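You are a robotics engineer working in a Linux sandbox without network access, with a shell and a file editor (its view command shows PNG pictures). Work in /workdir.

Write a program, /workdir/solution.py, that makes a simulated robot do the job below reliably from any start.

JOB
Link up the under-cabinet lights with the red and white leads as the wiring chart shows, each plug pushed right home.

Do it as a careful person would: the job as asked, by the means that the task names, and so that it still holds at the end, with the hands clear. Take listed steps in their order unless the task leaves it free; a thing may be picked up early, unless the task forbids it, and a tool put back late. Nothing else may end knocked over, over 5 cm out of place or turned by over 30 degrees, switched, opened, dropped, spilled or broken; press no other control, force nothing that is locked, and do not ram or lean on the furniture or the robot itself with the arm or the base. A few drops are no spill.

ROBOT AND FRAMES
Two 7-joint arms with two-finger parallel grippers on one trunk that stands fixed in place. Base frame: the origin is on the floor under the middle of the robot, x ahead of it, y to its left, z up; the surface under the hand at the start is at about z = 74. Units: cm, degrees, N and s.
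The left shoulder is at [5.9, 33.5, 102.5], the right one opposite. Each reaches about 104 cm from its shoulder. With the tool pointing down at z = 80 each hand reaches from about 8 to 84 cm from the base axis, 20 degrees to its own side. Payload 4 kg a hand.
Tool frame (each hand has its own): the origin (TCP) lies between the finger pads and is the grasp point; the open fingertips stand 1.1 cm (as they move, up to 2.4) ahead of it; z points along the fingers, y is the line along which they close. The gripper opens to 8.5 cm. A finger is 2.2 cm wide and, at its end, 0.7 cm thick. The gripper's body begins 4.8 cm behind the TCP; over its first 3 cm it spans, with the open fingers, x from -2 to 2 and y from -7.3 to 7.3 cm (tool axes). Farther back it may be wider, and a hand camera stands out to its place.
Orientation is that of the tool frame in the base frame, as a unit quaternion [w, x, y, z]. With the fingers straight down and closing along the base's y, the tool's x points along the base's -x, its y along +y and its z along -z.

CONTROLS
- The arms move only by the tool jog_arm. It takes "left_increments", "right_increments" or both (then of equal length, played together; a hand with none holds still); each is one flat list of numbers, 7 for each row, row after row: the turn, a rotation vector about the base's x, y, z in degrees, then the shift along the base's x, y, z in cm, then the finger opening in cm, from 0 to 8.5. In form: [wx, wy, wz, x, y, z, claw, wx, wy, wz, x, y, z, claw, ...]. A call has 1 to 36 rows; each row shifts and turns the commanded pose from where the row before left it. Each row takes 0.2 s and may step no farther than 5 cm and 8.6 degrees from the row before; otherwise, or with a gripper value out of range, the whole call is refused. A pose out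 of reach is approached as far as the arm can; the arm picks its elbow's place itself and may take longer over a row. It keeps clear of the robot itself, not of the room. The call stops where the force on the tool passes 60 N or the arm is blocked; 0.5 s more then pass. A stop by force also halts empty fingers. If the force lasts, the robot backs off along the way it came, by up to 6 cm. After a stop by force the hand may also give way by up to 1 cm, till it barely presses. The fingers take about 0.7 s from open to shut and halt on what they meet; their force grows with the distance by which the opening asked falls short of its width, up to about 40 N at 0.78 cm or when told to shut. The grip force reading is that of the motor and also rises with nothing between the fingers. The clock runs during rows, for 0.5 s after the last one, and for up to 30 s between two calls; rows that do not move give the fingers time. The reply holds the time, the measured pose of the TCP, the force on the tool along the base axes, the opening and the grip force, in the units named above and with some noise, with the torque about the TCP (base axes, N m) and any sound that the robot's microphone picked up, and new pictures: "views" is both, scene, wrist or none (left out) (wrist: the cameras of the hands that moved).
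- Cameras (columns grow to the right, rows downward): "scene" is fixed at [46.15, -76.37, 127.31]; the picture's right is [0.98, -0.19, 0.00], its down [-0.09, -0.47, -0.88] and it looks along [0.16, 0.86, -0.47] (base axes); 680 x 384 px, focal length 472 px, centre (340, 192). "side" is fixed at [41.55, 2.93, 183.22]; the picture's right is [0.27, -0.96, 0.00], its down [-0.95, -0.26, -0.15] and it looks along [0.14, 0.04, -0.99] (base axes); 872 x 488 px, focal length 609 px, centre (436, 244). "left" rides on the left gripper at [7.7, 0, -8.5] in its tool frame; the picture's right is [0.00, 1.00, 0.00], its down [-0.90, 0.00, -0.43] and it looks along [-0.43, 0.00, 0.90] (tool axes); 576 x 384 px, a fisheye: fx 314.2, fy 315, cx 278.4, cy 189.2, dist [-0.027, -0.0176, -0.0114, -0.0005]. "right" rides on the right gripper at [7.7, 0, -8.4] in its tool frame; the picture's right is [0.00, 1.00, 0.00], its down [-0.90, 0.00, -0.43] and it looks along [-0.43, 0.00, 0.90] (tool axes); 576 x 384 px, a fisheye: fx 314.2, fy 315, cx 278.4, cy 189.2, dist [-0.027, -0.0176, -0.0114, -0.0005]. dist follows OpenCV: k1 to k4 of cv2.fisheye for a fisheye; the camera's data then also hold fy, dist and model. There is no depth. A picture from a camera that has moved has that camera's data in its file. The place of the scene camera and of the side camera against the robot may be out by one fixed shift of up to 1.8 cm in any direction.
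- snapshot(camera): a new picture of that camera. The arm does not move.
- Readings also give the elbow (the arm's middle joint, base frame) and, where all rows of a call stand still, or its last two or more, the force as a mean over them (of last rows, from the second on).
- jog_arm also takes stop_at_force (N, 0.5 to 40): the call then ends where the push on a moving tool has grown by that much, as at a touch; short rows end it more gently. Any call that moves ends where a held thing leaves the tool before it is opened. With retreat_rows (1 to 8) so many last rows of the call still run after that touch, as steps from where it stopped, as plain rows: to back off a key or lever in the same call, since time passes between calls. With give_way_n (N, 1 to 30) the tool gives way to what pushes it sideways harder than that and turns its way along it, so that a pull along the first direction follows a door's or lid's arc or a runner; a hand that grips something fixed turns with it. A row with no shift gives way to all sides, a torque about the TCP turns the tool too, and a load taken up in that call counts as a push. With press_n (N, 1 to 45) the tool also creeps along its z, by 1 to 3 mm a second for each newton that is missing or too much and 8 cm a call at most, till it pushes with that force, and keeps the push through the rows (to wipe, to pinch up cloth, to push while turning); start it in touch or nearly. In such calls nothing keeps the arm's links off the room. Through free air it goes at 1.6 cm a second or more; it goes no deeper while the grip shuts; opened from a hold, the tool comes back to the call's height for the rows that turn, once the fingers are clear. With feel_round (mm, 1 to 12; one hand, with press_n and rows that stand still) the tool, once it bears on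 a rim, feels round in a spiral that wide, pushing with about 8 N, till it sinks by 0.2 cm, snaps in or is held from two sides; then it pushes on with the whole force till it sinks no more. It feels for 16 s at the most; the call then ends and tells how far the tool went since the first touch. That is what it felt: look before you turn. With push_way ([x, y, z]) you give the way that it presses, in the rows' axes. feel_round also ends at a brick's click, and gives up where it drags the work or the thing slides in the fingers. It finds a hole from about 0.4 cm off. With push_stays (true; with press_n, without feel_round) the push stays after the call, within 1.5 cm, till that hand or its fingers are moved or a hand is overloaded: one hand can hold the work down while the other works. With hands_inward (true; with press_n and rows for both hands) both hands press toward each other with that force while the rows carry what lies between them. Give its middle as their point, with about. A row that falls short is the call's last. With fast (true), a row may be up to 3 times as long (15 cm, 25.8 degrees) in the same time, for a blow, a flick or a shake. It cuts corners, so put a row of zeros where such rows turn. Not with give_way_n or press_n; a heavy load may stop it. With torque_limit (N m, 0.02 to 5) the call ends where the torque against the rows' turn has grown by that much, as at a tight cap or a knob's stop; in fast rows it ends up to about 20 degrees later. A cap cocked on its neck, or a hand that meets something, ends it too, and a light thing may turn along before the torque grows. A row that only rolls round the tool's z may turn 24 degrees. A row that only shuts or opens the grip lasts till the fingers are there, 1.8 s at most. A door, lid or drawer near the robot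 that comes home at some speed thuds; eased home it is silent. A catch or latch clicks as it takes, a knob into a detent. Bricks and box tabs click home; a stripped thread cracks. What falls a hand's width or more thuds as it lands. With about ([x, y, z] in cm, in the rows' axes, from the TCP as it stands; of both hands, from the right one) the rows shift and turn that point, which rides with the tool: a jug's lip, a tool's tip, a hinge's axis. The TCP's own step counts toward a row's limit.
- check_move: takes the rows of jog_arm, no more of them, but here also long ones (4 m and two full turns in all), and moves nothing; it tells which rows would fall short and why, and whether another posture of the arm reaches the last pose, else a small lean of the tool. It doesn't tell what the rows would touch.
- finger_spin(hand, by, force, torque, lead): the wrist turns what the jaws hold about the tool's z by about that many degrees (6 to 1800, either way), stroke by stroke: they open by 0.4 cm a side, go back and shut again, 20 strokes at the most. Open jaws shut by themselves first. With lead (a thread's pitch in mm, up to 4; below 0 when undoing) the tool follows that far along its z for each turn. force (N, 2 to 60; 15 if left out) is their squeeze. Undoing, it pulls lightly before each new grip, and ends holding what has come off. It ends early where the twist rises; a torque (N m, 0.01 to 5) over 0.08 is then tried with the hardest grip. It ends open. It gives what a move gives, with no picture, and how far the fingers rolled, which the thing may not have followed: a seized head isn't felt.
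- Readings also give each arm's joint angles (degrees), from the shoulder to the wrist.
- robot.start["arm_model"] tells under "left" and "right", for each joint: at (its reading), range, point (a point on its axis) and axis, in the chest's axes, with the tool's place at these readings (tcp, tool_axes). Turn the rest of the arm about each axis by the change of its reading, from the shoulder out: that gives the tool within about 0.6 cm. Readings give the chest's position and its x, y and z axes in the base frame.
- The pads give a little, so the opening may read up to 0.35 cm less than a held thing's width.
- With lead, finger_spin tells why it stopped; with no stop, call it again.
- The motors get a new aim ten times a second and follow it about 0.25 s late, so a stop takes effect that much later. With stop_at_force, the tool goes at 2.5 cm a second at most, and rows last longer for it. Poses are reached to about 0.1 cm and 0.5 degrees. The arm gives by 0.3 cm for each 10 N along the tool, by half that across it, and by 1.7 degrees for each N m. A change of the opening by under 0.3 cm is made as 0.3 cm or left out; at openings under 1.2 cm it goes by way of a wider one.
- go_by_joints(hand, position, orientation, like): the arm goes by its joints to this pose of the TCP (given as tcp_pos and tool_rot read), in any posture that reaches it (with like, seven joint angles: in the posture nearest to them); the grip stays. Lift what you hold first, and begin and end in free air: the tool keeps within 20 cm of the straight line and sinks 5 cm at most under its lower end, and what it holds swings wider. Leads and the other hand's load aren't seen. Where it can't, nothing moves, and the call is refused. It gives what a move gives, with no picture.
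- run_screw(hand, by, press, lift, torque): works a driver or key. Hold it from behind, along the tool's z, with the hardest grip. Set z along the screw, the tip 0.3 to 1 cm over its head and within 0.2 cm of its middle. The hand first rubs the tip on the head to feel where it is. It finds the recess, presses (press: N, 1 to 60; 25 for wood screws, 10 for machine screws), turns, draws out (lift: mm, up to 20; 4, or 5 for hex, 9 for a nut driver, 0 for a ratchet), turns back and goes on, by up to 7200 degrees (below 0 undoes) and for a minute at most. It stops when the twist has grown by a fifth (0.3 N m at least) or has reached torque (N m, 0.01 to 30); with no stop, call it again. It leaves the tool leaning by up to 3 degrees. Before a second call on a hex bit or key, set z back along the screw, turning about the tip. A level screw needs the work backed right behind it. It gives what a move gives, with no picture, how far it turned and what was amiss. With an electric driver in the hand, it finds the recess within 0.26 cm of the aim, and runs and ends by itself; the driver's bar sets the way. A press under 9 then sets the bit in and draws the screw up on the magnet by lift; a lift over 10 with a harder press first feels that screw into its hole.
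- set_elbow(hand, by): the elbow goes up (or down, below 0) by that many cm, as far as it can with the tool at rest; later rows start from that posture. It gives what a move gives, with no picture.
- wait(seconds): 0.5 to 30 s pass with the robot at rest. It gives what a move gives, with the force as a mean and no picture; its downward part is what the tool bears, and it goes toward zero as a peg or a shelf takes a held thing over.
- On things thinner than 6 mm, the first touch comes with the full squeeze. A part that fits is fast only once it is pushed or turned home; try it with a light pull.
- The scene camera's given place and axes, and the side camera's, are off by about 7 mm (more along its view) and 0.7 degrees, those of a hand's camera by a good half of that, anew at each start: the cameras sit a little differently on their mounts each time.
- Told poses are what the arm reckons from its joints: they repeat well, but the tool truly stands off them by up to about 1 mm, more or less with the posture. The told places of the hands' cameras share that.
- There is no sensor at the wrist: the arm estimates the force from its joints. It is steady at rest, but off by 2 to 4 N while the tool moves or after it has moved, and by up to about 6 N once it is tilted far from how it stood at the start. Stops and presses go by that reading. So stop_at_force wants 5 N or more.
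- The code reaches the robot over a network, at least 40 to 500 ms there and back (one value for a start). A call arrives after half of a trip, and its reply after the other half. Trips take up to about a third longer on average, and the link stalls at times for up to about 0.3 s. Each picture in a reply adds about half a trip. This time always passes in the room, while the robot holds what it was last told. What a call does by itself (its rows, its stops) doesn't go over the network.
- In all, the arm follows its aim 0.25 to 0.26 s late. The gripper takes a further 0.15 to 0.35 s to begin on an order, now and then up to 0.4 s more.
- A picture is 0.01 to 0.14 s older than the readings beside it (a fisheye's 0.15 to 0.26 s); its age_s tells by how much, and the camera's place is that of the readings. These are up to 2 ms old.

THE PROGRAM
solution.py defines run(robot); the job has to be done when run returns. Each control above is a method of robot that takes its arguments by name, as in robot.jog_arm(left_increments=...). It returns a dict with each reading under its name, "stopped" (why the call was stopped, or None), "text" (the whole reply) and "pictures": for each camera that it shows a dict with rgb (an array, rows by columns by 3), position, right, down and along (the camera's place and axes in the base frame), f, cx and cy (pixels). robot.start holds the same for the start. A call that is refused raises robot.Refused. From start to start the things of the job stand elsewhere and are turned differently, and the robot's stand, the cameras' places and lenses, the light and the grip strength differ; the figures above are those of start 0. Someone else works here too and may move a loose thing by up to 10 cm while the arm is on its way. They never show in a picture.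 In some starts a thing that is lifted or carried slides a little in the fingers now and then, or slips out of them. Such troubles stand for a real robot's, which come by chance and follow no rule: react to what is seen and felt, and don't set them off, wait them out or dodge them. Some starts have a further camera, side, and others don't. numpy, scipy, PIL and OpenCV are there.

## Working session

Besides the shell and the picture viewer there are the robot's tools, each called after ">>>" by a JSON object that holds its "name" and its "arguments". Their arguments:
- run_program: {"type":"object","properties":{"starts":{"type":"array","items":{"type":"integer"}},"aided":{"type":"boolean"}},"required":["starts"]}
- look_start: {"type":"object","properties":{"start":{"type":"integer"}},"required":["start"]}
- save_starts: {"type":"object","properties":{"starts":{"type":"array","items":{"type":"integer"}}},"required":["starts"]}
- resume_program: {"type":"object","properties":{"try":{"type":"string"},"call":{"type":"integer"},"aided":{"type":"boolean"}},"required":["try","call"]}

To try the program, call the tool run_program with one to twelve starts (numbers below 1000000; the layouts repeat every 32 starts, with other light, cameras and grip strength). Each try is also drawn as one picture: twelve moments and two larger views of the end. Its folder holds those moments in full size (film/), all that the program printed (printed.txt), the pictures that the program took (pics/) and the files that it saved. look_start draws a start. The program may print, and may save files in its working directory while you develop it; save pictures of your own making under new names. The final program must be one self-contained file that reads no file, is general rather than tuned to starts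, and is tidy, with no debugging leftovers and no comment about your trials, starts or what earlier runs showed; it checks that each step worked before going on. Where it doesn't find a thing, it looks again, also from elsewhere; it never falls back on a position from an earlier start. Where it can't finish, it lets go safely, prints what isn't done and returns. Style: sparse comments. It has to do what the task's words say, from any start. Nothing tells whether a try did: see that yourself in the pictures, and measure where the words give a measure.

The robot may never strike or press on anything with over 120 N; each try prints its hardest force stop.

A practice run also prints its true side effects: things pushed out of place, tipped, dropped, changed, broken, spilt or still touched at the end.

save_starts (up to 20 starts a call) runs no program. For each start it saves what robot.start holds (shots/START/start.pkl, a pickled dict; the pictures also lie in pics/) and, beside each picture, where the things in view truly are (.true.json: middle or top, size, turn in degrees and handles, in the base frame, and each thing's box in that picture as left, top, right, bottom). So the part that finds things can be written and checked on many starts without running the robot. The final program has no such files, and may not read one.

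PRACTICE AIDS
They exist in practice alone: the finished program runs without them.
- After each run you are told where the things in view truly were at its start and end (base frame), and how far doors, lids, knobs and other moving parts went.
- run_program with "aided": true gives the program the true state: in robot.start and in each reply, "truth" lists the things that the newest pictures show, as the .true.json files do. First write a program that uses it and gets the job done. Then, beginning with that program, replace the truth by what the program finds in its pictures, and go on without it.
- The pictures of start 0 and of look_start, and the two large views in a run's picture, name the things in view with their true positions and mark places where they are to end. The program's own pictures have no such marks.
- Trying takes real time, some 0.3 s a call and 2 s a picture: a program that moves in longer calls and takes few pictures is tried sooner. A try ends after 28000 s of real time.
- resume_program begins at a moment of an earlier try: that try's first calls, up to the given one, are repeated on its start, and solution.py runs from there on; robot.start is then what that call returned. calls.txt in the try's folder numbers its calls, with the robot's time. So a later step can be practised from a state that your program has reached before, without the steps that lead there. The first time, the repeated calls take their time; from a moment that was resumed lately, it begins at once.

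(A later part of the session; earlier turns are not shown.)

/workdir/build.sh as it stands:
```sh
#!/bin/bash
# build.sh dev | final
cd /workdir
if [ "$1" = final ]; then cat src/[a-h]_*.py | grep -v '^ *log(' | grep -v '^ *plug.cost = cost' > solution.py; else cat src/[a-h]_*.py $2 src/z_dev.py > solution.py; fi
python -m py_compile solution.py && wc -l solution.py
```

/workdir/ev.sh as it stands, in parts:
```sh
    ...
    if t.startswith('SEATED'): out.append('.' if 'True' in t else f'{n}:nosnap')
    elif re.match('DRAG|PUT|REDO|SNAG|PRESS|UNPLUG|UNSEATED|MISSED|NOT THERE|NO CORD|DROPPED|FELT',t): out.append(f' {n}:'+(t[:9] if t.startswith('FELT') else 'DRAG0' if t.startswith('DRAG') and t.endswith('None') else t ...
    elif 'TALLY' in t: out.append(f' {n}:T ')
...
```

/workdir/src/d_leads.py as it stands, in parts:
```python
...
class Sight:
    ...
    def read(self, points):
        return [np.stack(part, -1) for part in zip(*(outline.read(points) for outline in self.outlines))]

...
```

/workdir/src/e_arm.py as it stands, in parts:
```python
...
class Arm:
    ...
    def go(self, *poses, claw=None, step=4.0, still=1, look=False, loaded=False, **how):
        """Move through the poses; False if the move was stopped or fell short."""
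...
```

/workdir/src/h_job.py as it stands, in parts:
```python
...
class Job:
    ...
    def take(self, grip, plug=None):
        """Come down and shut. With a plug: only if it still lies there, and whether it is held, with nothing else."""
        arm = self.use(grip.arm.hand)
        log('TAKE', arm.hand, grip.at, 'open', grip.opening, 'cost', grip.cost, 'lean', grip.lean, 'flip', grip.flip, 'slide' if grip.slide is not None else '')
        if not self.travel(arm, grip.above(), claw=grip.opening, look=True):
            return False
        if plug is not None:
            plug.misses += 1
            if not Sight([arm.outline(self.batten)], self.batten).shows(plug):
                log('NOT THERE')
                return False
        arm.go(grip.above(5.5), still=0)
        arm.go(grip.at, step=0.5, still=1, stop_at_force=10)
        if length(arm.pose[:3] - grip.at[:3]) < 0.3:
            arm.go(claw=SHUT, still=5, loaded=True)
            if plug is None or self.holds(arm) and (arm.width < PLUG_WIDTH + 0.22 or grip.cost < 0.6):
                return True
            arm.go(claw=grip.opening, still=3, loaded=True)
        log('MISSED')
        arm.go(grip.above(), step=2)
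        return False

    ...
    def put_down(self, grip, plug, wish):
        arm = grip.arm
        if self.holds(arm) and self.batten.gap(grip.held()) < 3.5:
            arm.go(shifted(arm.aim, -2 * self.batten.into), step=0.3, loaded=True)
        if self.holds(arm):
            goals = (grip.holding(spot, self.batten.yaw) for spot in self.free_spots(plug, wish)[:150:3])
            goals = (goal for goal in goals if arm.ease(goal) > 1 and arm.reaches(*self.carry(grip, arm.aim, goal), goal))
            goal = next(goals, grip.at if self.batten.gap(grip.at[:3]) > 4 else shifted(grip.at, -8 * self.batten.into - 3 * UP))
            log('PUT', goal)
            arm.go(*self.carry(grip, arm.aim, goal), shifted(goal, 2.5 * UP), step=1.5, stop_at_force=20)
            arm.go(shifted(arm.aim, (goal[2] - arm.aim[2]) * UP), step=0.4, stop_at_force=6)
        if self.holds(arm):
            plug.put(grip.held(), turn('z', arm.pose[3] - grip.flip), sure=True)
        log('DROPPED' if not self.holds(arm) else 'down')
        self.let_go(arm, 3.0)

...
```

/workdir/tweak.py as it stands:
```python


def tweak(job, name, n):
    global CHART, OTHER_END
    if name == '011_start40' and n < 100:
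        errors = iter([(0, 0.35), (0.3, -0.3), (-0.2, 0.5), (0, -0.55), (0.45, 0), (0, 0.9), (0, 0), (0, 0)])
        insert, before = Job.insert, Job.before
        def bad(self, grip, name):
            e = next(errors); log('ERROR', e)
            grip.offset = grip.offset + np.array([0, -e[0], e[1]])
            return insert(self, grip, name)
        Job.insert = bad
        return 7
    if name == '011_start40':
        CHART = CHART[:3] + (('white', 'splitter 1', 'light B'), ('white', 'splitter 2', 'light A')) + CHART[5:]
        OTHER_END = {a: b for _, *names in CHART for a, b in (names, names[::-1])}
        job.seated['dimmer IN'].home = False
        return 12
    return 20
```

```bash
cd /workdir && cat src/d_leads.py src/g_plan.py src/z_dev.py
```

```text
PLUG_LENGTH, PLUG_WIDTH, BARREL, RELIEF = 2.6, 1.3, 1.0, 1.0
CORD_LENGTH, CORD_RADIUS, CORD_STEP = 35.7, 0.19, 0.5
# Balls that fill a plug and the start of its cord: x towards the barrel, y, z, radius.
PLUG_BALLS = np.array([(x, 0, 0, 0.65) for x in (-0.65, 0, 0.65)]
                      + [(x, y, z, 0.15) for x in (-1.15, 0, 1.15) for y in (-0.5, 0.5) for z in (-0.5, 0.5)]
                      + [(-1.5, 0, 0, 0.38), (-1.85, 0, 0, 0.34), (-2.2, 0, 0, 0.28), (-2.6, 0, 0, 0.14), (-3.1, 0, 0, 0.03)])
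PLUG_EXTREMES = np.array([(-0.65, 0, 0, 0.65), (0.65, 0, 0, 0.65), (2.1, 0, 0, 0.25), (-2.3, 0, 0, 0.25)])
PLUG_AIR = np.array([(x, side * y, 0) for x, y in ((-1.9, 0.7), (-0.8, 1.0), (0.8, 1.0), (1.8, 0.55), (2.8, 0.1)) for side in (1, -1)])


class Plug:
    """centre and axes of the body (x points to the barrel); once it is in, socket is named, and any fault."""

    def __init__(self, colour, centre, axes, socket=None):
        self.colour, self.centre, self.axes, self.socket = colour, centre, axes, socket
        self.mate, self.cord, self.trust, self.fresh = None, None, 0.0, True
        self.fault, self.misses, self.nudges, self.drags, self.presses = None, 0, 0, 0, 0

    def put(self, centre, axes, sure=False):
        """A new place; unless the robot took it there, a long move casts doubt on which plug this is."""
        moved = length(centre - self.centre)
        self.centre, self.axes = centre, axes
        if moved > 1.5:
            self.cord, self.misses = None, 0
            self.trust = self.trust if sure else min(self.trust, 6.0)

    @property
    def way(self):
        return self.axes[:, 0]

    @property
    def yaw(self):
        return np.degrees(np.arctan2(self.way[1], self.way[0]))

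    @property
    def tail(self):
        return self.centre - (PLUG_LENGTH / 2 + RELIEF) * self.way

    @property
    def spine(self):
        return self.centre + np.linspace(-0.9, 0.9, 5)[:, None] * self.way

    def apart(self, other):
        return (length(self.centre - other.centre) + length(self.tail - other.tail)) / 2

    def distance(self, points):
        """From the body's surface, below 0 inside."""
        q = np.abs((points - self.centre) @ self.axes) - np.array([PLUG_LENGTH, PLUG_WIDTH, PLUG_WIDTH]) / 2
        return length(np.maximum(q, 0)) + np.minimum(q.max(-1), 0)


def plug_axes(poses):
    angles = poses[..., 3:].reshape(-1, 3)
    return Rotation.from_euler('ZYX', angles).as_matrix().reshape(poses.shape[:-1] + (3, 3))


def on_plug(poses, points):
    return poses[..., None, :3] + np.einsum('...ij,kj->...ki', plug_axes(poses), points[:, :3])


class Sight:
    """What several outlines of the same moment agree on."""

    def __init__(self, outlines, batten):
        self.outlines, self.batten = outlines, batten

    def read(self, points):
        return [np.stack(part, -1) for part in zip(*(outline.read(points) for outline in self.outlines))]

    def solid(self, points, depth=0.0, views=2):
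        """Those of the points that lie so deep within a lead in every picture that shows them."""
        if len(points) > 100000:
            return np.concatenate([self.solid(half, depth, views) for half in np.array_split(points, 2)])
        seen = np.zeros(len(points), int)
        for outline in self.outlines:
            if len(points):
                deep, known, _, _ = outline.read(points)
                keep = ~known | (deep > depth)
                points, seen = points[keep], (seen + known)[keep]
        return points[seen >= views]

    def shortfall(self, poses, slack):
        """By how much each ball of a plug at these poses (x, y, z, yaw, pitch, roll) sticks out in each picture."""
        deep, known, _, _ = self.read(on_plug(poses, PLUG_BALLS))
        short = np.clip(PLUG_BALLS[:, 3:] + slack - deep, 0, 0.8) * known
        return (short / np.sqrt(np.maximum(known.sum(-1, keepdims=True), 1))).reshape(poses.shape[:-1] + (-1,))

    def misfit(self, poses, slack=0.0):
        """The same for a loose plug, which also can't reach into the table or the batten."""
        balls = on_plug(poses, PLUG_EXTREMES)
        sunk = np.maximum(self.batten.table - balls[..., 2], -self.batten.gap(balls)) + PLUG_EXTREMES[:, 3]
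        return np.concatenate([self.shortfall(poses, slack), 1.5 * np.maximum(sunk, 0)], -1)

    def fit(self, poses):
        def residuals(p):
            lifted = p[..., 2:3] - self.batten.table - PLUG_WIDTH / 2
            return np.concatenate([self.misfit(p, 0.12), 0.1 * np.tanh(lifted), 0.2 * np.sin(p[..., 4:])], -1)

        for damping in np.geomspace(0.3, 0.03, 12):
            r = residuals(poses)
            slope = np.stack([residuals(poses + step) - residuals(poses - step) for step in 0.04 * np.eye(6)], 1) / 0.08
            normal = slope @ slope.transpose(0, 2, 1) + damping * np.eye(6)
            poses = poses - np.clip(np.linalg.solve(normal, slope @ r[..., None])[..., 0], -0.25, 0.25)
        return poses, length(self.misfit(poses)) ** 2

    def seeds(self, cores):
        """Rough poses of plugs about these points."""
        turns = [(yaw, pitch, 0) for yaw in np.radians(np.arange(0, 360, 15)) for pitch in (0, -0.5, 0.5)]
        poses = np.concatenate(np.broadcast_arrays(cores[:, None], np.array(turns)[None]), -1).reshape(-1, 6)
        costs = np.concatenate([length(self.misfit(part)) ** 2 for part in np.array_split(poses, len(poses) // 1000 + 1)])
        costs += 0.1 * np.abs(poses[:, 4]) + 0.05 * np.minimum(poses[:, 2] - self.batten.table - PLUG_WIDTH / 2, 2)
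        seeds = []
        while len(seeds) < 140 and costs.min() < 1.0:
            seeds.append(poses[costs.argmin()])
            costs[(length(poses[:, :3] - seeds[-1][:3]) < 0.8) & (np.cos(poses[:, 3] - seeds[-1][3]) > 0.5)] = np.inf
        return np.array(seeds)

    def colour(self, plug):
        _, known, red, white = self.read(plug.spine)
        return 'red' if (red * known).sum() > (white * known).sum() else 'white'

    def doubt(self, plug):
        """What speaks against a fitted plug: an odd attitude, few pictures, no air round it, no cord behind it."""
        attitude = 0.15 * abs(plug.way[2]) + 0.03 * min(plug.centre[2] - self.batten.table - PLUG_WIDTH / 2, 2)
        unseen = (self.read(plug.centre + PLUG_BALLS[:, :3] @ plug.axes.T)[1].sum(-1) < 2).mean()
        filled = len(self.solid(plug.centre + PLUG_AIR @ plug.axes.T, 0.0, 0)) / len(PLUG_AIR)
        relief = self.cord_cost(plug.tail + np.array([[0.6], [0.3], [0.0]]) * plug.way, plug.colour).mean()
        cord = next(itertools.islice(self.beam(plug, (), 30), 7, None))[3][0] / 8
        return attitude + 0.5 * unseen + 0.15 * filled + 0.1 * relief + 0.1 * cord

    def plugs(self, low, high, seated=()):
        """What may be loose plugs between two corners, the likeliest first, each with the doubt about it."""
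        grid = np.stack(np.meshgrid(*(np.arange(a, b, 0.3) for a, b in zip(low, high)), indexing='ij'), -1)
        cores = self.solid(grid.reshape(-1, 3), 0.42, 3)
        for plug in seated:
            cores = cores[plug.distance(cores) > 0.4]
        seeds = self.seeds(cores) if len(cores) else []
        fitted = {}
        for place, cost in sorted(zip(*self.fit(seeds)), key=lambda pair: pair[1]) if len(seeds) else ():
            if place[2] < self.batten.table + 0.88 and abs(place[4]) < 0.08 and abs(np.sin(2 * place[5])) < 0.6:
                place[2], place[4:] = self.batten.table + PLUG_WIDTH / 2, 0
            plug = Plug(None, place[:3], plug_axes(place))
            if cost < 0.25 and all(plug.apart(other) > 0.25 for other in fitted):
                plug.colour = self.colour(plug)
                fitted[plug] = cost + self.doubt(plug)
                plug.cost = cost + self.doubt(plug)
        found = {}
        for plug in sorted(fitted, key=fitted.get):
            clear = all(other.distance(plug.spine).min() > -0.1 and other.distance(plug.centre) > 0.3 for other in (*found, *seated))
            if clear and fitted[plug] < 0.55:
                found[plug] = fitted[plug]
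        return found

    def shows(self, plug):
        deep, known, _, _ = self.read(plug.centre + PLUG_BALLS[:3, :3] @ plug.axes.T)
        return not (known & (deep < 0.33)).any()

    def lacks(self, plug):
        """Whether several pictures show bare table where a plug was."""
        deep, known, _, _ = self.read(plug.centre + np.array([[0.65], [0.0], [-0.65], [-1.5]]) * plug.way)
        bare = known & (deep < 0.08)
        return bool((bare.sum(-1) >= np.maximum(0.4 * known.sum(-1), 2)).any())

    def stands_out(self, plug):
        """How far a plug stands out of its socket, from where its body begins to narrow."""
        backs = np.arange(-0.2, 2.6, 0.025)
        points = box_points((0, -0.2, -0.15), (0, 0.2, 0.15), (1, 9, 3)) - backs[:, None, None] * [1, 0, 0]
        deep, known, _, _ = self.read(plug.centre + points @ plug.axes.T)
        widths = (np.where(known, deep, 9).min(-1) * known.any(-1)).max(-1)
        wide = np.flatnonzero(widths > min(widths.max(), 0.78) - 0.12)
        return backs[wide[-1]] - 1.0

    def cord_cost(self, points, colour):
        deep, known, red, white = self.read(points)
        miss = np.minimum((np.maximum(CORD_RADIUS - deep, 0) / 0.15) ** 2, 4) + 1.5 * (white if colour == 'red' else red)
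        sunk = np.clip(self.batten.table + 0.1 - points[..., 2], 0, 0.5)
        return ((miss * known).sum(-1) + 0.8) / (known.sum(-1) + 0.4) + sunk

    def beam(self, start, others, width):
        """Step by step along the cord of a plug: the likeliest points, their ways, their forerunners and costs."""
        ring = lambda n, r: [(r * np.cos(a), r * np.sin(a)) for a in np.arange(n) * 2 * np.pi / n]
        bends = np.array([(0, 0)] + ring(6, 0.11) + ring(8, 0.25) + [(0.42, 0), (-0.42, 0)])
        points, ways, costs = start.tail[None], -start.way[None], np.zeros(1)
        while True:
            side = np.cross(UP, ways) + [1e-6, 0, 0]
            side /= length(side)[:, None]
            ways = ways[:, None] + bends[:, :1] * side[:, None] + bends[:, 1:] * np.cross(ways, side)[:, None]
            ways = (ways / length(ways)[..., None]).reshape(-1, 3)
            parents = np.repeat(np.arange(len(points)), len(bends))
            points = points[parents] + CORD_STEP * ways
            costs = (costs[:, None] + 8 * (bends ** 2).sum(1)).ravel() + self.cord_cost(points, start.colour)
            for plug in others:
                near = length(points - plug.centre) < 1.6
                costs[near] += 3 * (plug.distance(points[near]) < 0)
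            keep = np.argsort(costs)
            keep = keep[costs[keep] < costs[keep[0]] + 25]
            keep = keep[few_per_cell(np.c_[points[keep] / 0.1, ways[keep] / 0.15], 1)]
            keep = keep[few_per_cell(np.c_[points[keep] / 0.5, ways[keep] / 0.8], 4)][:width]
            points, ways, costs = points[keep], ways[keep], costs[keep]
            yield points, ways, parents[keep], costs

    def trace(self, start, ends, others):
        """Follow the cord from a plug. For each end that it may lead to, the cost and the path; for None, its beginning."""
        history, best = [], {}

        def path(index):
            points = []
            for earlier, parent in history[::-1]:
                points.append(earlier[index])
                index = parent[index]
            return np.array([start.tail] + points[::-1])

        for step, (points, ways, parents, costs) in zip(range(1, int((CORD_LENGTH + 3) / CORD_STEP)), self.beam(start, others, 250)):
            history.append((points, parents))
            if step <= 40 and costs[0] < 3 + 0.6 * step:
                best[None] = costs[0], path(0)
            for end in ends:
                ahead = (end.tail - points) @ end.way
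                off = length(end.tail - points - ahead[:, None] * end.way)
                slip = step * CORD_STEP + ahead - CORD_LENGTH
                total = costs + (off / 0.15) ** 2 + 8 * length(ways - end.way) ** 2 + np.minimum((slip / 0.7) ** 2, 20)
                total[(np.abs(ahead) > CORD_STEP) | (off > 0.6)] = np.inf
                if total.min() < best.get(end, (np.inf,))[0]:
                    best[end] = total.min(), path(total.argmin())
        return best


def few_per_cell(coordinates, count):
    """Indices, in order, of the first count rows in each cell of the unit grid."""
    keys = np.floor(coordinates).astype(np.int64) @ (1021 ** np.arange(coordinates.shape[1], dtype=np.int64))
    order = np.argsort(keys, kind='stable')
    rank = np.arange(len(keys)) - np.searchsorted(keys[order], keys[order])
    return np.sort(order[rank < count])


CHART = (('red', 'driver OUT', 'sensor IN'), ('red', 'sensor OUT', 'dimmer IN'), ('red', 'dimmer OUT', 'splitter IN'),
         ('white', 'splitter 1', 'light A'), ('white', 'splitter 2', 'light B'),
         ('white', 'splitter 3', 'light C'), ('white', 'splitter 4', 'light D'))
COLOUR = {name: colour for colour, *names in CHART for name in names}
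OTHER_END = {a: b for _, *names in CHART for a, b in (names, names[::-1])}
UNTRACED = 75.0


def seated_plug(batten, name):
    return Plug(COLOUR[name], batten.at(PLUG_LENGTH / 2, SOCKETS[name]), turn('z', batten.yaw), name)


def likely_cord(a, b):
    """Roughly how a cord lies between two plugs."""
    t = np.linspace(0, 1, 50)[:, None]
    for handle in np.arange(26, 1, -1.5):
        first, second = a.tail - handle * heading(a.yaw), b.tail - handle * heading(b.yaw)
        curve = (1 - t) ** 3 * a.tail + 3 * t * (1 - t) * ((1 - t) * first + t * second) + t ** 3 * b.tail
        if length(np.diff(curve, axis=0)).sum() < CORD_LENGTH:
            break
    return curve


def cover(cord, plug):
    """From 0 to 1: how far a cord lies in the way of taking a plug."""
    return float(np.clip((3.3 - length((cord - plug.centre)[:, :2]).min()) / 1.8, 0, 1))


def matchings(items):
    if not items:
        yield []
    for other in items[1:]:
        for rest in matchings([item for item in items[1:] if item is not other]):
            yield [(items[0], other)] + rest


def pair_up(ends, sight, others):
    """Set mate, cord and trust of each end from the cords traced now and from what was known before."""
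    if len(ends) % 2:
        ends = ends + [Plug(None, np.zeros(3), np.eye(3))]
    traces = {end: sight.trace(end, [e for e in ends if e is not end], others) for end in ends}
    costs = {}
    for a, b in itertools.combinations(ends, 2):
        traced = min(traces[a].get(b, (UNTRACED,))[0], traces[b].get(a, (UNTRACED,))[0], UNTRACED)
        side_by_side = abs(length(a.centre - b.centre) - 4.8) < 1.2 and a.way @ b.way > 0.95
        costs[a, b] = traced - (min(a.trust, b.trust, 12) if a.mate is b else 3 * (side_by_side and a.mate is b.mate))
        log('  trace', a.centre[:2], b.centre[:2], traced, costs[a, b]) if traced < UNTRACED or a.mate is b else None
    ranked = sorted(((sum(costs[pair] for pair in pairs), pairs) for pairs in matchings(ends)), key=lambda m: m[0])
    for pair in ranked[0][1]:
        margin = next((cost for cost, pairs in ranked if pair not in pairs), np.inf) - ranked[0][0]
        for a, b in (pair, pair[::-1]):
            a.mate, a.trust = b, margin
            out, back = traces[a].get(b, (np.inf,)), traces[b].get(a, (np.inf,))
            if min(out[0], back[0]) < UNTRACED:
                a.cord = out[1] if out[0] < back[0] + 10 else back[1][::-1]
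            else:
                a.cord = traces[a].get(None, (0, None))[1]


def next_lead(loose, seated, batten):
    """The plug to take next and its socket, such that finished loops cover few of the plugs that are still loose."""
    leads = [(a, a.mate) for i, a in enumerate(loose) if a.mate in loose[i + 1:]]
    homes = {name: seated_plug(batten, name) for name in SOCKETS}
    loops = {link: likely_cord(homes[link[1]], homes[link[2]]) for link in CHART}
    covers = {(link, lead): sum(cover(loops[link], plug) for plug in lead) for link in CHART for lead in leads}

    def effort(plug, name):
        sides = np.array([plug.centre[1], homes[name].centre[1]])
        across = sides.min() < -11 and sides.max() > 11
        return (length(plug.centre - homes[name].centre) / 22) ** 2 + 0.6 * across + max(plug.nudges + plug.drags - 1, 0)

    @functools.cache
    def opening(link, lead):
        options = []
        for (first, second), (name, other) in itertools.product((lead, lead[::-1]), (link[1:], link[:0:-1])):
            crossed = (first.centre - second.centre) @ batten.along * (SOCKETS[name] - SOCKETS[other]) < 0
            cost = effort(first, name) + effort(second, other) + 0.2 * effort(first, name) + 0.5 * crossed
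            options.append((cost + cover(likely_cord(homes[name], second)[:30], second), first, name))
        return min(options, key=lambda option: option[0])

    @functools.cache
    def best(links, leads):
        options = [(0.0, None, None)] if not links or not leads else []
        for link, lead in itertools.product(links, leads):
            if link[0] == lead[0].colour:
                cost, plug, name = opening(link, lead)
                rest = tuple(other for other in leads if other is not lead)
                cost += sum(covers[link, other] for other in rest)
                cost += 0.4 * sum(cover(other[0].cord, p) for other in rest if other[0].cord is not None for p in lead)
                options.append((cost + best(tuple(k for k in links if k is not link), rest)[0], plug, name))
        return min(options, key=lambda option: option[0], default=(99.0, None, None))

    return best(tuple(link for link in CHART if not set(link[1:]) & set(seated)), tuple(leads))[1:]


import pickle as _pk, time as _tm
class _Rec:
    """Development only: records every call."""
    def __init__(s, robot):
        s._r = robot; s.start = robot.start; s.Refused = robot.Refused; s._f = open('rec.pkl', 'wb'); s.n = 0; s.t = 0
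        s._put('start', {}, robot.start)
    def _put(s, name, k, r):
        if isinstance(r, dict):
            r = dict(r); r['pictures'] = {c: {a: b for a, b in p.items() if a != 'rgb'} for c, p in (r.get('pictures') or {}).items()}
        _pk.dump((s.n, name, k, r), s._f); s._f.flush()
    def __getattr__(s, name):
        def call(**k):
            s.n += 1
            try: r = getattr(s._r, name)(**k)
            except s.Refused as e:
                s._put(name, k, 'refused: %s' % e); raise
            s._put(name, k, r); s.t = r.get('time', s.t); return r
        return call
_log = open('log.txt', 'w'); _rec = None
def log(*a):
    print('[%s %.0f]' % (_rec.n, _rec.t), *[np.round(x, 2).tolist() if isinstance(x, (np.ndarray, float, np.floating)) else x for x in a], file=_log, flush=True)
def snapshot(job):
    import copy
    _pk.dump((_rec.n, [(o.view.told[0], o.view.hand) for o in job.sight.outlines], np.r_[job.batten.middle, job.batten.yaw], {h: a.mount for h, a in job.arms.items()},
              [(p.colour, p.centre, p.axes, p.socket) for p in (*job.loose, *job.seated.values())]), _sf); _sf.flush()
    return ''
_sf = open('sights.pkl', 'wb')
_jf = open('jobs.pkl', 'wb')
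def save(job):
    plugs = [*job.loose, *job.seated.values()]
    rows = [{k: (plugs.index(v) if v in plugs else None) if k == 'mate' else v for k, v in p.__dict__.items()} for p in plugs]
    arms = {h: {k: v for k, v in a.__dict__.items() if k not in ('robot', 'reply')} for h, a in job.arms.items()}
    _pk.dump((_rec.n, rows, arms, np.r_[job.batten.middle, job.batten.yaw], job.surveys), _jf); _jf.flush()
    return ''
_run = run
def run(robot):
    global _rec
    _rec = _Rec(robot)
    try: _run(_rec)
    except Exception:
        import traceback; log(traceback.format_exc()); print(traceback.format_exc()[-600:])
```

```bash
cd /workdir && python - <<'P'
import re
p='src/h_job.py'; s=open(p).read()
def sub(a,b):
    global s
    assert s.count(a)==1,(a,s.count(a)); s=s.replace(a,b)
sub("arm.go(grip.at, step=0.5, still=1, stop_at_force=10)","arm.go(grip.at, step=0.5, loaded=True, stop_at_force=10)")
sub("step=0.4, stop_at_force=6)","step=0.4, loaded=True, stop_at_force=6)")
open(p,'w').write(s)
p='ev.sh'; s=open(p).read()
sub("'DRAG|PUT|","'NUDGE|UNHOOK|TUGGED|DRAG|PUT|")
open(p,'w').write(s)
P
cat tweak.py resume.py > /tmp/extra.py; ./build.sh dev /tmp/extra.py; grep -n "STEP\|CONNECT\|blocked\|DRAG" runs/015_start51/log.txt | cut -c1-200 | sed -n 1,70p
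```

```text
1427 solution.py
57:[42 113] STEP 
65:[47 147] CONNECT dimmer IN [67.45, 22.18, 74.67] -10.65 0.0 best 0.0
82:[59 176] STEP 
107:[75 221] CONNECT sensor OUT [68.22, 26.92, 74.67] -10.76 0.0 best 0.0
124:[87 250] STEP 
132:[92 265] CONNECT driver OUT [60.54, 43.18, 74.67] 3.41 0.0 best 0.0
149:[104 298] STEP 
172:[119 340] CONNECT sensor IN [66.14, 39.59, 74.67] 63.91 0.0 best 0.0
189:[131 374] STEP 
198:[137 389] CONNECT light C [65.4, -18.32, 74.67] -25.67 0.0 best 0.0
215:[149 420] STEP 
245:[169 476] CONNECT splitter 3 [67.9, -14.36, 74.67] 11.76 0.0 best 0.0
262:[181 505] STEP 
270:[186 517] CONNECT light D [67.45, -33.22, 74.67] 3.4 0.0 best 0.0
287:[198 545] STEP 
316:[218 602] CONNECT splitter 4 [66.97, -28.43, 74.67] 3.41 0.0 best 0.03
333:[230 635] STEP 
342:[236 650] CONNECT dimmer OUT [58.56, 14.95, 74.67] 32.25 0.0 best 0.0
359:[248 683] STEP 
379:[261 720] CONNECT splitter IN [62.94, 9.2, 74.67] -42.1 0.0 best 0.09
397:[274 762] STEP 
407:[281 784] CONNECT light A [57.87, -2.07, 74.67] -15.46 0.0 best 0.0
424:[293 820] STEP 
449:[308 863] CONNECT splitter 1 [57.12, -6.56, 74.67] -65.34 0.0 best 0.0
466:[320 897] STEP 
475:[326 914] CONNECT splitter 2 [66.53, 2.32, 74.67] -10.05 0.0 best 0.0
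493:[339 952] STEP 
516:[355 1001] CONNECT light B [67.18, 6.87, 74.67] -14.81 0.0 best 1.5
530:[365 1026] DRAG [67.27, 6.85, 74.67] [-10.64, 5.72, -0.0] 17.3
540:[374 1059] STEP 
562:[389 1103] CONNECT light B [67.55, 7.02, 74.67] -10.3 0.0 best 2.05
576:[399 1127] DRAG [67.62, 6.99, 74.67] [-11.0, 5.59, -0.0] 14.3
586:[407 1148] STEP 
608:[422 1190] CONNECT light B [67.06, 9.64, 74.67] 17.79 0.0 best 1.4
633:[441 1248] STEP 
634:[442 1250] left go [50.0, 45.0, 95.02, 0.0, 0.0, 0.0] off [9.76, -30.15, -6.44, -0.57, 14.93, -9.65] F [7.7, -15.9, -7.1] w 3.11  ['stopped in row 5 (left hand): the arm was blocked; the commanded
638:[446 1260] left go [49.05, 23.5, 90.53, 0.11, -8.0, 0.0] off [9.94, -8.09, -2.15, 3.02, 18.23, -8.8] F [10.5, -9.4, -13.5] w 8.43  ['stopped in row 4 (left hand): the arm was blocked; the commande
656:[457 1288] CONNECT light B [58.88, 15.08, 74.85] 23.02 0.4 best 0.0
676:[471 1333] STEP 
```

>>> {"name": "resume_program", "arguments": {"try": "015_start51", "call": 339}}

```text
start 51: the program ran to its end; ended at 1248 s after 105 calls; force stops 0; side effects: none; picture: runs/016_start51/film.png
truly, at the start (base frame, cm): link lead middle [49.9, 39.9, 74.2]; barrel plug middle [60.6, 43.1, 74.6], turned -85.0 degrees; barrel plug middle [61.0, 38.3, 74.6], turned -85.0 degrees; link lead middle [57.1, 26.2, 74.2]; barrel plug middle [68.3, 26.9, 74.6], turned -99.0 degrees; barrel plug middle [67.5, 22.1, 74.6], turned -99.0 degrees; link lead middle [50.3, 7.2, 74.3]; barrel plug middle [58.6, 14.9, 74.6], turned -59.0 degrees; barrel plug middle [61.0, 10.6, 74.7], turned -58.0 degrees; link lead middle [56.1, 6.4, 74.2]; barrel plug middle [67.2, 7.0, 74.6], turned -98.0 degrees; barrel plug middle [66.5, 2.3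, 74.6], turned -98.0 degrees; link lead middle [46.5, -1.6, 74.2]; barrel plug middle [57.8, -2.1, 74.6], turned -104.0 degrees; barrel plug middle [56.4, -6.7, 74.6], turned -106.0 degrees; link lead middle [56.8, -11.2, 74.2]
truly, at the end (base frame, cm): link lead middle [61.9, 29.1, 75.9]; barrel plug middle [71.4, 34.5, 78.1], turned -90.0 degrees; barrel plug middle [71.4, 28.8, 78.1], turned -90.0 degrees; link lead middle [60.6, 22.4, 76.1]; barrel plug middle [71.4, 25.2, 78.1], turned -90.0 degrees; barrel plug middle [71.4, 20.0, 78.1], turned -90.0 degrees; link lead middle [63.7, 2.0, 76.7]; barrel plug middle [71.4, 16.4, 78.1], turned -89.0 degrees; barrel plug middle [71.4, -11.8, 78.1], turned -91.0 degrees; link lead middle [61.4, -1.3, 76.0]; barrel plug middle [71.4, 1.8, 78.1], turned -90.0 degrees; barrel plug middle [71.4, -8.1, 78.1], turned -91.0 degrees; link lead middle [61.0, 2.3, 76.2]; barrel plug middle [71.4, 9.8, 78.1], turned -90.0 degrees; barrel plug middle [71.4, -4.6, 78.1], turned -90.0 degrees; link lead middle [60.8, -20.5, 76.0]
checked True
```

```bash
cd /workdir; ./ev.sh 016; grep -v "trace\| go \[" runs/016_start51/log.txt | cut -c1-260 | head -50
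```

```text
016_start51 [105 1248]  26:NUDGE . OUT -0.05..0.02 WIRING ok 35
[0 0] RESUMED 015_start51 339
[0 0] STEP 
[10 981] SIGHT 8 
[10 981] found [('w', 67.27, 6.83, 0.65, -14.5, 0.05)] gone 0 loose 1  doubtful []
[10 981] pairs [(67.3, 6.8, 1, 99), (71.4, -8.1, 0, 99)]
[16 1002] SIGHT 5 
[16 1002] found [('w', 67.17, 6.89, 0.65, -15.24, 0.12)] gone 0 loose 1  doubtful []
[16 1002] CONNECT light B [67.17, 6.89, 74.67] -15.24 0.0 best 1.86 
[25 1026] SIGHT 8 
[25 1026] found [('w', 67.29, 6.86, 0.65, -14.0, 0.06)] gone 0 loose 1  doubtful []
[25 1026] pairs [(67.3, 6.9, 1, 99), (71.4, -8.1, 0, 99)]
[25 1026] by body 1.86 by cord 3.29
[26 1026] NUDGE [67.29, 6.86, 74.67] [-0.73, -2.91, 0.0] 1.86
[26 1026] TAKE right [66.21, 6.89, 77.06, -15.24, 15.0, 0.0] open 2.4 cost 1.86 lean 15 flip 0 
[34 1047] STEP 
[44 1076] SIGHT 8 
[44 1076] found [('w', 69.26, 4.91, 0.65, -1.94, 0.09)] gone 1 loose 1  doubtful []
[44 1076] pairs [(69.3, 4.9, 1, 99), (71.4, -8.1, 0, 99)]
[50 1096] SIGHT 5 
[50 1096] found [('w', 69.24, 4.96, 0.65, -2.15, 0.12)] gone 0 loose 1  doubtful []
[50 1096] CONNECT light B [69.24, 4.96, 74.67] -2.15 -0.0 best 0.12 
[51 1096] TAKE left [68.31, 4.99, 77.06, -2.15, 15.0, 0.0] open 2.6 cost 0.12 lean 15 flip 0 
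[56 1113] carried
[58 1118] pushed 18 0.45
[59 1122] pushed 30 -0.03
[62 1126] SEATED light B True
[62 1126] STEP 
[79 1168] SIGHT 15 
[79 1168] OUT [0.02, -0.0, -0.0, 0.02, -0.0, -0.05, -0.0, -0.05, -0.05, 0.02, -0.03, -0.0, -0.0, -0.0]
[104 1232] SIGHT 23 
[104 1232] found [] gone 0 loose 0  doubtful []
[104 1232] WIRING [('driver OUT', 'sensor IN', 97), ('sensor OUT', 'dimmer IN', 97), ('dimmer OUT', 'splitter IN', 99), ('splitter 1', 'light A', 36), ('splitter 2', 'light B', 36), ('splitter 3', 'light C', 35), ('splitter 4', 'light D', 35)]
```

View /workdir/runs/016_start51/film.png

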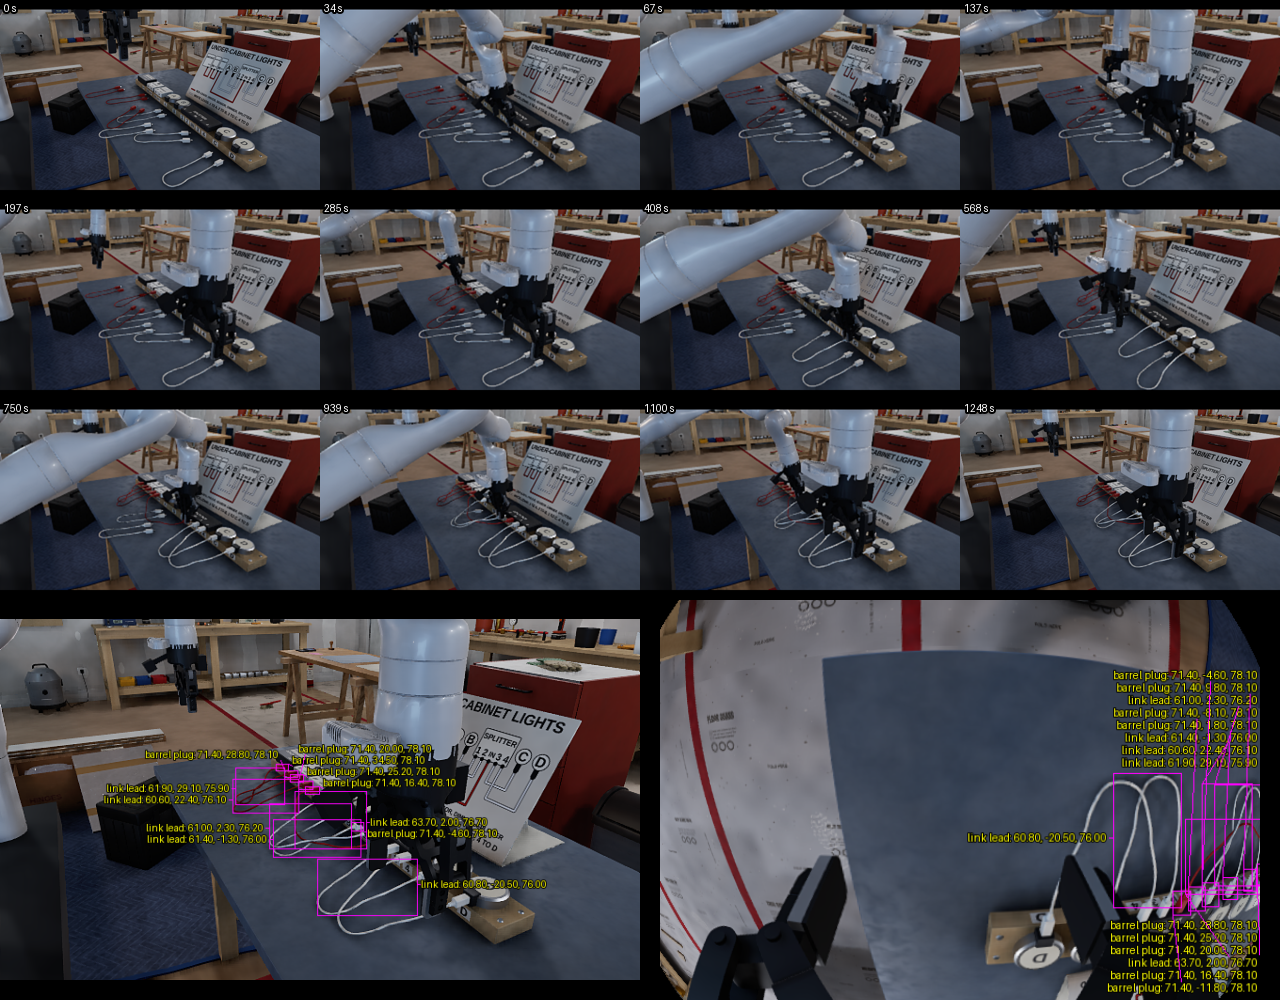

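>>> {"name": "resume_program", "arguments": {"try": "015_start51", "call": 441}}

```text
start 51: the program ran to its end; ended at 1883 s after 275 calls; force stops 0; side effects: none; picture: runs/017_start51/film.png
truly, at the start (base frame, cm): link lead middle [49.9, 39.9, 74.2]; barrel plug middle [60.6, 43.1, 74.6], turned -85.0 degrees; barrel plug middle [61.0, 38.3, 74.6], turned -85.0 degrees; link lead middle [57.1, 26.2, 74.2]; barrel plug middle [68.3, 26.9, 74.6], turned -99.0 degrees; barrel plug middle [67.5, 22.1, 74.6], turned -99.0 degrees; link lead middle [50.3, 7.2, 74.3]; barrel plug middle [58.6, 14.9, 74.6], turned -59.0 degrees; barrel plug middle [61.0, 10.6, 74.7], turned -58.0 degrees; link lead middle [56.1, 6.4, 74.2]; barrel plug middle [67.2, 7.0, 74.6], turned -98.0 degrees; barrel plug middle [66.5, 2.3, 74.6], turned -98.0 degrees; link lead middle [46.5, -1.6, 74.2]; barrel plug middle [57.8, -2.1, 74.6], turned -104.0 degrees; barrel plug middle [56.4, -6.7, 74.6], turned -106.0 degrees; link lead middle [56.8, -11.2, 74.2]
truly, at the end (base frame, cm): link lead middle [61.9, 29.1, 75.9]; barrel plug middle [71.4, 34.5, 78.1], turned -90.0 degrees; barrel plug middle [71.4, 28.8, 78.1], turned -90.0 degrees; link lead middle [60.6, 22.4, 76.1]; barrel plug middle [71.4, 25.2, 78.1], turned -90.0 degrees; barrel plug middle [71.4, 20.0, 78.1], turned -90.0 degrees; link lead middle [63.8, 2.3, 76.5]; barrel plug middle [71.4, 16.4, 78.1], turned -90.0 degrees; barrel plug middle [71.4, -11.8, 78.1], turned -90.0 degrees; link lead middle [64.2, 0.0, 75.9]; barrel plug middle [71.3, 1.8, 78.1], turned -90.0 degrees; barrel plug middle [71.4, -8.2, 78.1], turned -90.0 degrees; link lead middle [65.3, 2.5, 77.2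]; barrel plug middle [71.3, 9.8, 78.1], turned -90.0 degrees; barrel plug middle [71.4, -4.6, 78.1], turned -90.0 degrees; link lead middle [60.8, -20.5, 76.0]
checked True
```

```bash
cd /workdir; ./ev.sh 017; grep -v "trace" runs/017_start51/log.txt | cut -c1-230 | head -24; grep -n "pushed\|REDO" runs/017_start51/log.txt | cut -c1-80 | head -50
```

```text
017_start51 [275 1883]  1:blocked 1:UNHOOK . 30:TUGGED 30:REDO_dimmer_IN_tugged 44:REDO_sensor_OUT_tugged 58:REDO_driver_OUT_tugged 72:REDO_sensor_IN_tugged 86:REDO_light_C_tugged 101:REDO_splitter_3_tugged 115:REDO_light_D_tugged 129:REDO_splitter_4_tugged 143:REDO_dimmer_OUT_tugged 158:REDO_splitter_IN_tugged 173:REDO_light_A_tugged 188:REDO_splitter_1_tugged 203:REDO_splitter_2_tugged 217:REDO_light_B_tugged OUT -0.05..0.05 WIRING ok 37
[0 0] RESUMED 015_start51 441
[0 0] STEP 
[1 1250] left go [50.0, 45.0, 95.02, 0.0, 0.0, 0.0] off [9.76, -30.12, -6.46, -0.51, 15.15, -9.88] F [9.6, -16.8, -7.4] w 3.11  ['stopped in row 5 (left hand): the arm was blocked; the commanded pose is now the measured one']
[1 1250] UNHOOK
[2 1257] left go [65.63, 12.5, 85.12, 0.0, 0.0, 0.0] off [-0.43, 0.7, 0.04, -1.15, -0.8, 0.22] F [-1.5, -1.3, 0.5] w 8.51  
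[3 1260] left go [50.0, 45.0, 95.02, 0.0, 0.0, 0.0] off [0.01, 0.07, 0.03, 0.23, -0.34, 0.23] F [0.7, -1.9, 0.0] w 8.51  
[4 1263] right go [59.13, -19.17, 89.53, 0.11, -8.0, 0.0] off [-0.07, 0.08, 0.03, 0.02, 0.09, -0.22] F [1.3, -2.3, -0.2] w 8.51  
[5 1265] right go [69.45, -13.81, 87.76, 0.11, -6.0, 0.0] off [0.01, -0.07, 0.0, -0.01, -0.31, 0.24] F [1.0, -1.8, -0.2] w 8.51  
[6 1269] right go [50.0, -45.0, 95.02, 0.0, 0.0, 0.0] off [-0.08, 0.09, 0.09, 0.11, 0.11, -0.0] F [0.8, -1.3, -0.3] w 8.51  
[7 1271] left go [49.05, 23.5, 90.53, 0.11, -8.0, 0.0] off [-0.0, 0.05, 0.03, 0.23, -0.26, 0.14] F [-0.7, -0.5, 0.2] w 8.51  
[8 1274] left go [69.39, 18.21, 87.76, 0.11, -6.0, 0.0] off [0.06, 0.06, 0.02, 0.34, -0.54, 0.26] F [-0.8, -0.6, 0.4] w 8.51  
[9 1276] left go [59.07, 12.85, 89.53, 0.11, -8.0, 0.0] off [-0.05, 0.01, 0.03, 0.01, 0.2, 0.01] F [0.0, -0.7, 1.8] w 8.51  
[10 1278] left go [49.08, 7.5, 90.53, 0.11, -8.0, 0.0] off [-0.02, -0.02, -0.07, 0.01, 0.2, 0.01] F [-0.7, -0.6, 1.3] w 8.51  
[11 1281] left go [67.83, 6.55, 87.76, 40.11, -6.0, 0.0] off [0.09, -0.08, 0.06, -0.05, -0.16, 0.17] F [-1.6, 0.5, -1.2] w 8.51  
[12 1284] left go [59.1, -3.16, 89.53, 0.11, -8.0, 0.0] off [-0.07, 0.05, -0.07, 0.03, -0.02, -0.33] F [-1.1, -1.0, 1.3] w 8.51  
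[13 1286] left go [49.11, -8.51, 90.53, 0.11, -8.0, 0.0] off [-0.03, 0.0, 0.06, -0.02, 0.09, 0.35] F [-0.7, -0.1, 0.2] w 8.51  
[13 1286] SIGHT 9 
[13 1286] found [('w', 58.93, 15.12, 0.83, 23.11, 0.24)] gone 1 loose 1  doubtful []
[13 1286] pairs [(58.9, 15.1, 1, 99), (71.4, -8.1, 0, 99)]
[14 1290] left go [63.09, 2.13, 86.33, 0.11, -9.81, 0.0] off [-0.01, 0.02, -0.03, 0.02, -0.06, -0.1] F [-0.1, 0.3, 0.8] w 8.51  
[15 1293] left go [56.41, 12.12, 89.57, 0.11, 13.61, 0.0] off [0.07, 0.04, -0.03, 0.23, -0.17, -0.04] F [-3.4, -2.3, -1.1] w 8.51  
[16 1295] left go [62.49, 15.13, 86.62, 0.11, -7.23, 0.0] off [-0.03, -0.05, 0.03, -0.32, 0.13, -0.24] F [-0.1, 0.3, -0.4] w 8.51  
[17 1298] left go [67.83, 21.93, 85.81, 20.11, -15.0, 0.0] off [-0.03, 0.02, -0.01, -0.0, -0.06, -0.02] F [-0.6, -0.6, 1.4] w 8.51  
[18 1300] left go [63.04, 28.13, 86.33, 0.11, -9.81, 0.0] off [-0.03, 0.02, 0.06, 0.12, 0.16, 0.02] F [-0.7, -0.8, 1.3] w 8.51  
38:[26 1328] pushed 18 0.6
40:[27 1331] pushed 30 0.13
47:[30 1336] REDO dimmer IN tugged
61:[41 1359] pushed 25 -0.01
66:[44 1364] REDO sensor OUT tugged
80:[55 1387] pushed 25 -0.04
85:[58 1392] REDO driver OUT tugged
99:[69 1414] pushed 25 -0.1
104:[72 1419] REDO sensor IN tugged
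118:[83 1441] pushed 25 -0.01
123:[86 1446] REDO light C tugged
138:[98 1472] pushed 25 0.01
143:[101 1476] REDO splitter 3 tugged
157:[112 1500] pushed 25 0.08
162:[115 1504] REDO light D tugged
176:[126 1527] pushed 25 0.11
181:[129 1532] REDO splitter 4 tugged
195:[140 1554] pushed 25 -0.02
200:[143 1559] REDO dimmer OUT tugged
215:[155 1586] pushed 25 0.07
220:[158 1591] REDO splitter IN tugged
235:[170 1619] pushed 25 -0.03
240:[173 1623] REDO light A tugged
255:[185 1652] pushed 25 -0.14
260:[188 1658] REDO splitter 1 tugged
275:[200 1689] pushed 25 -0.21
280:[203 1694] REDO splitter 2 tugged
294:[214 1720] pushed 25 -0.06
299:[217 1724] REDO light B tugged
314:[229 1753] pushed 25 -0.07
```

```bash
cd /workdir && ./build.sh dev && cp -r src old/src018 && df -h /workdir | tail -1 && free -g | head -2
```

```text
1376 solution.py
/dev/vda        252G  4.5G   77G   6% /
               total        used        free      shared  buff/cache   available
Mem:               3           0           3           0           0           3
```

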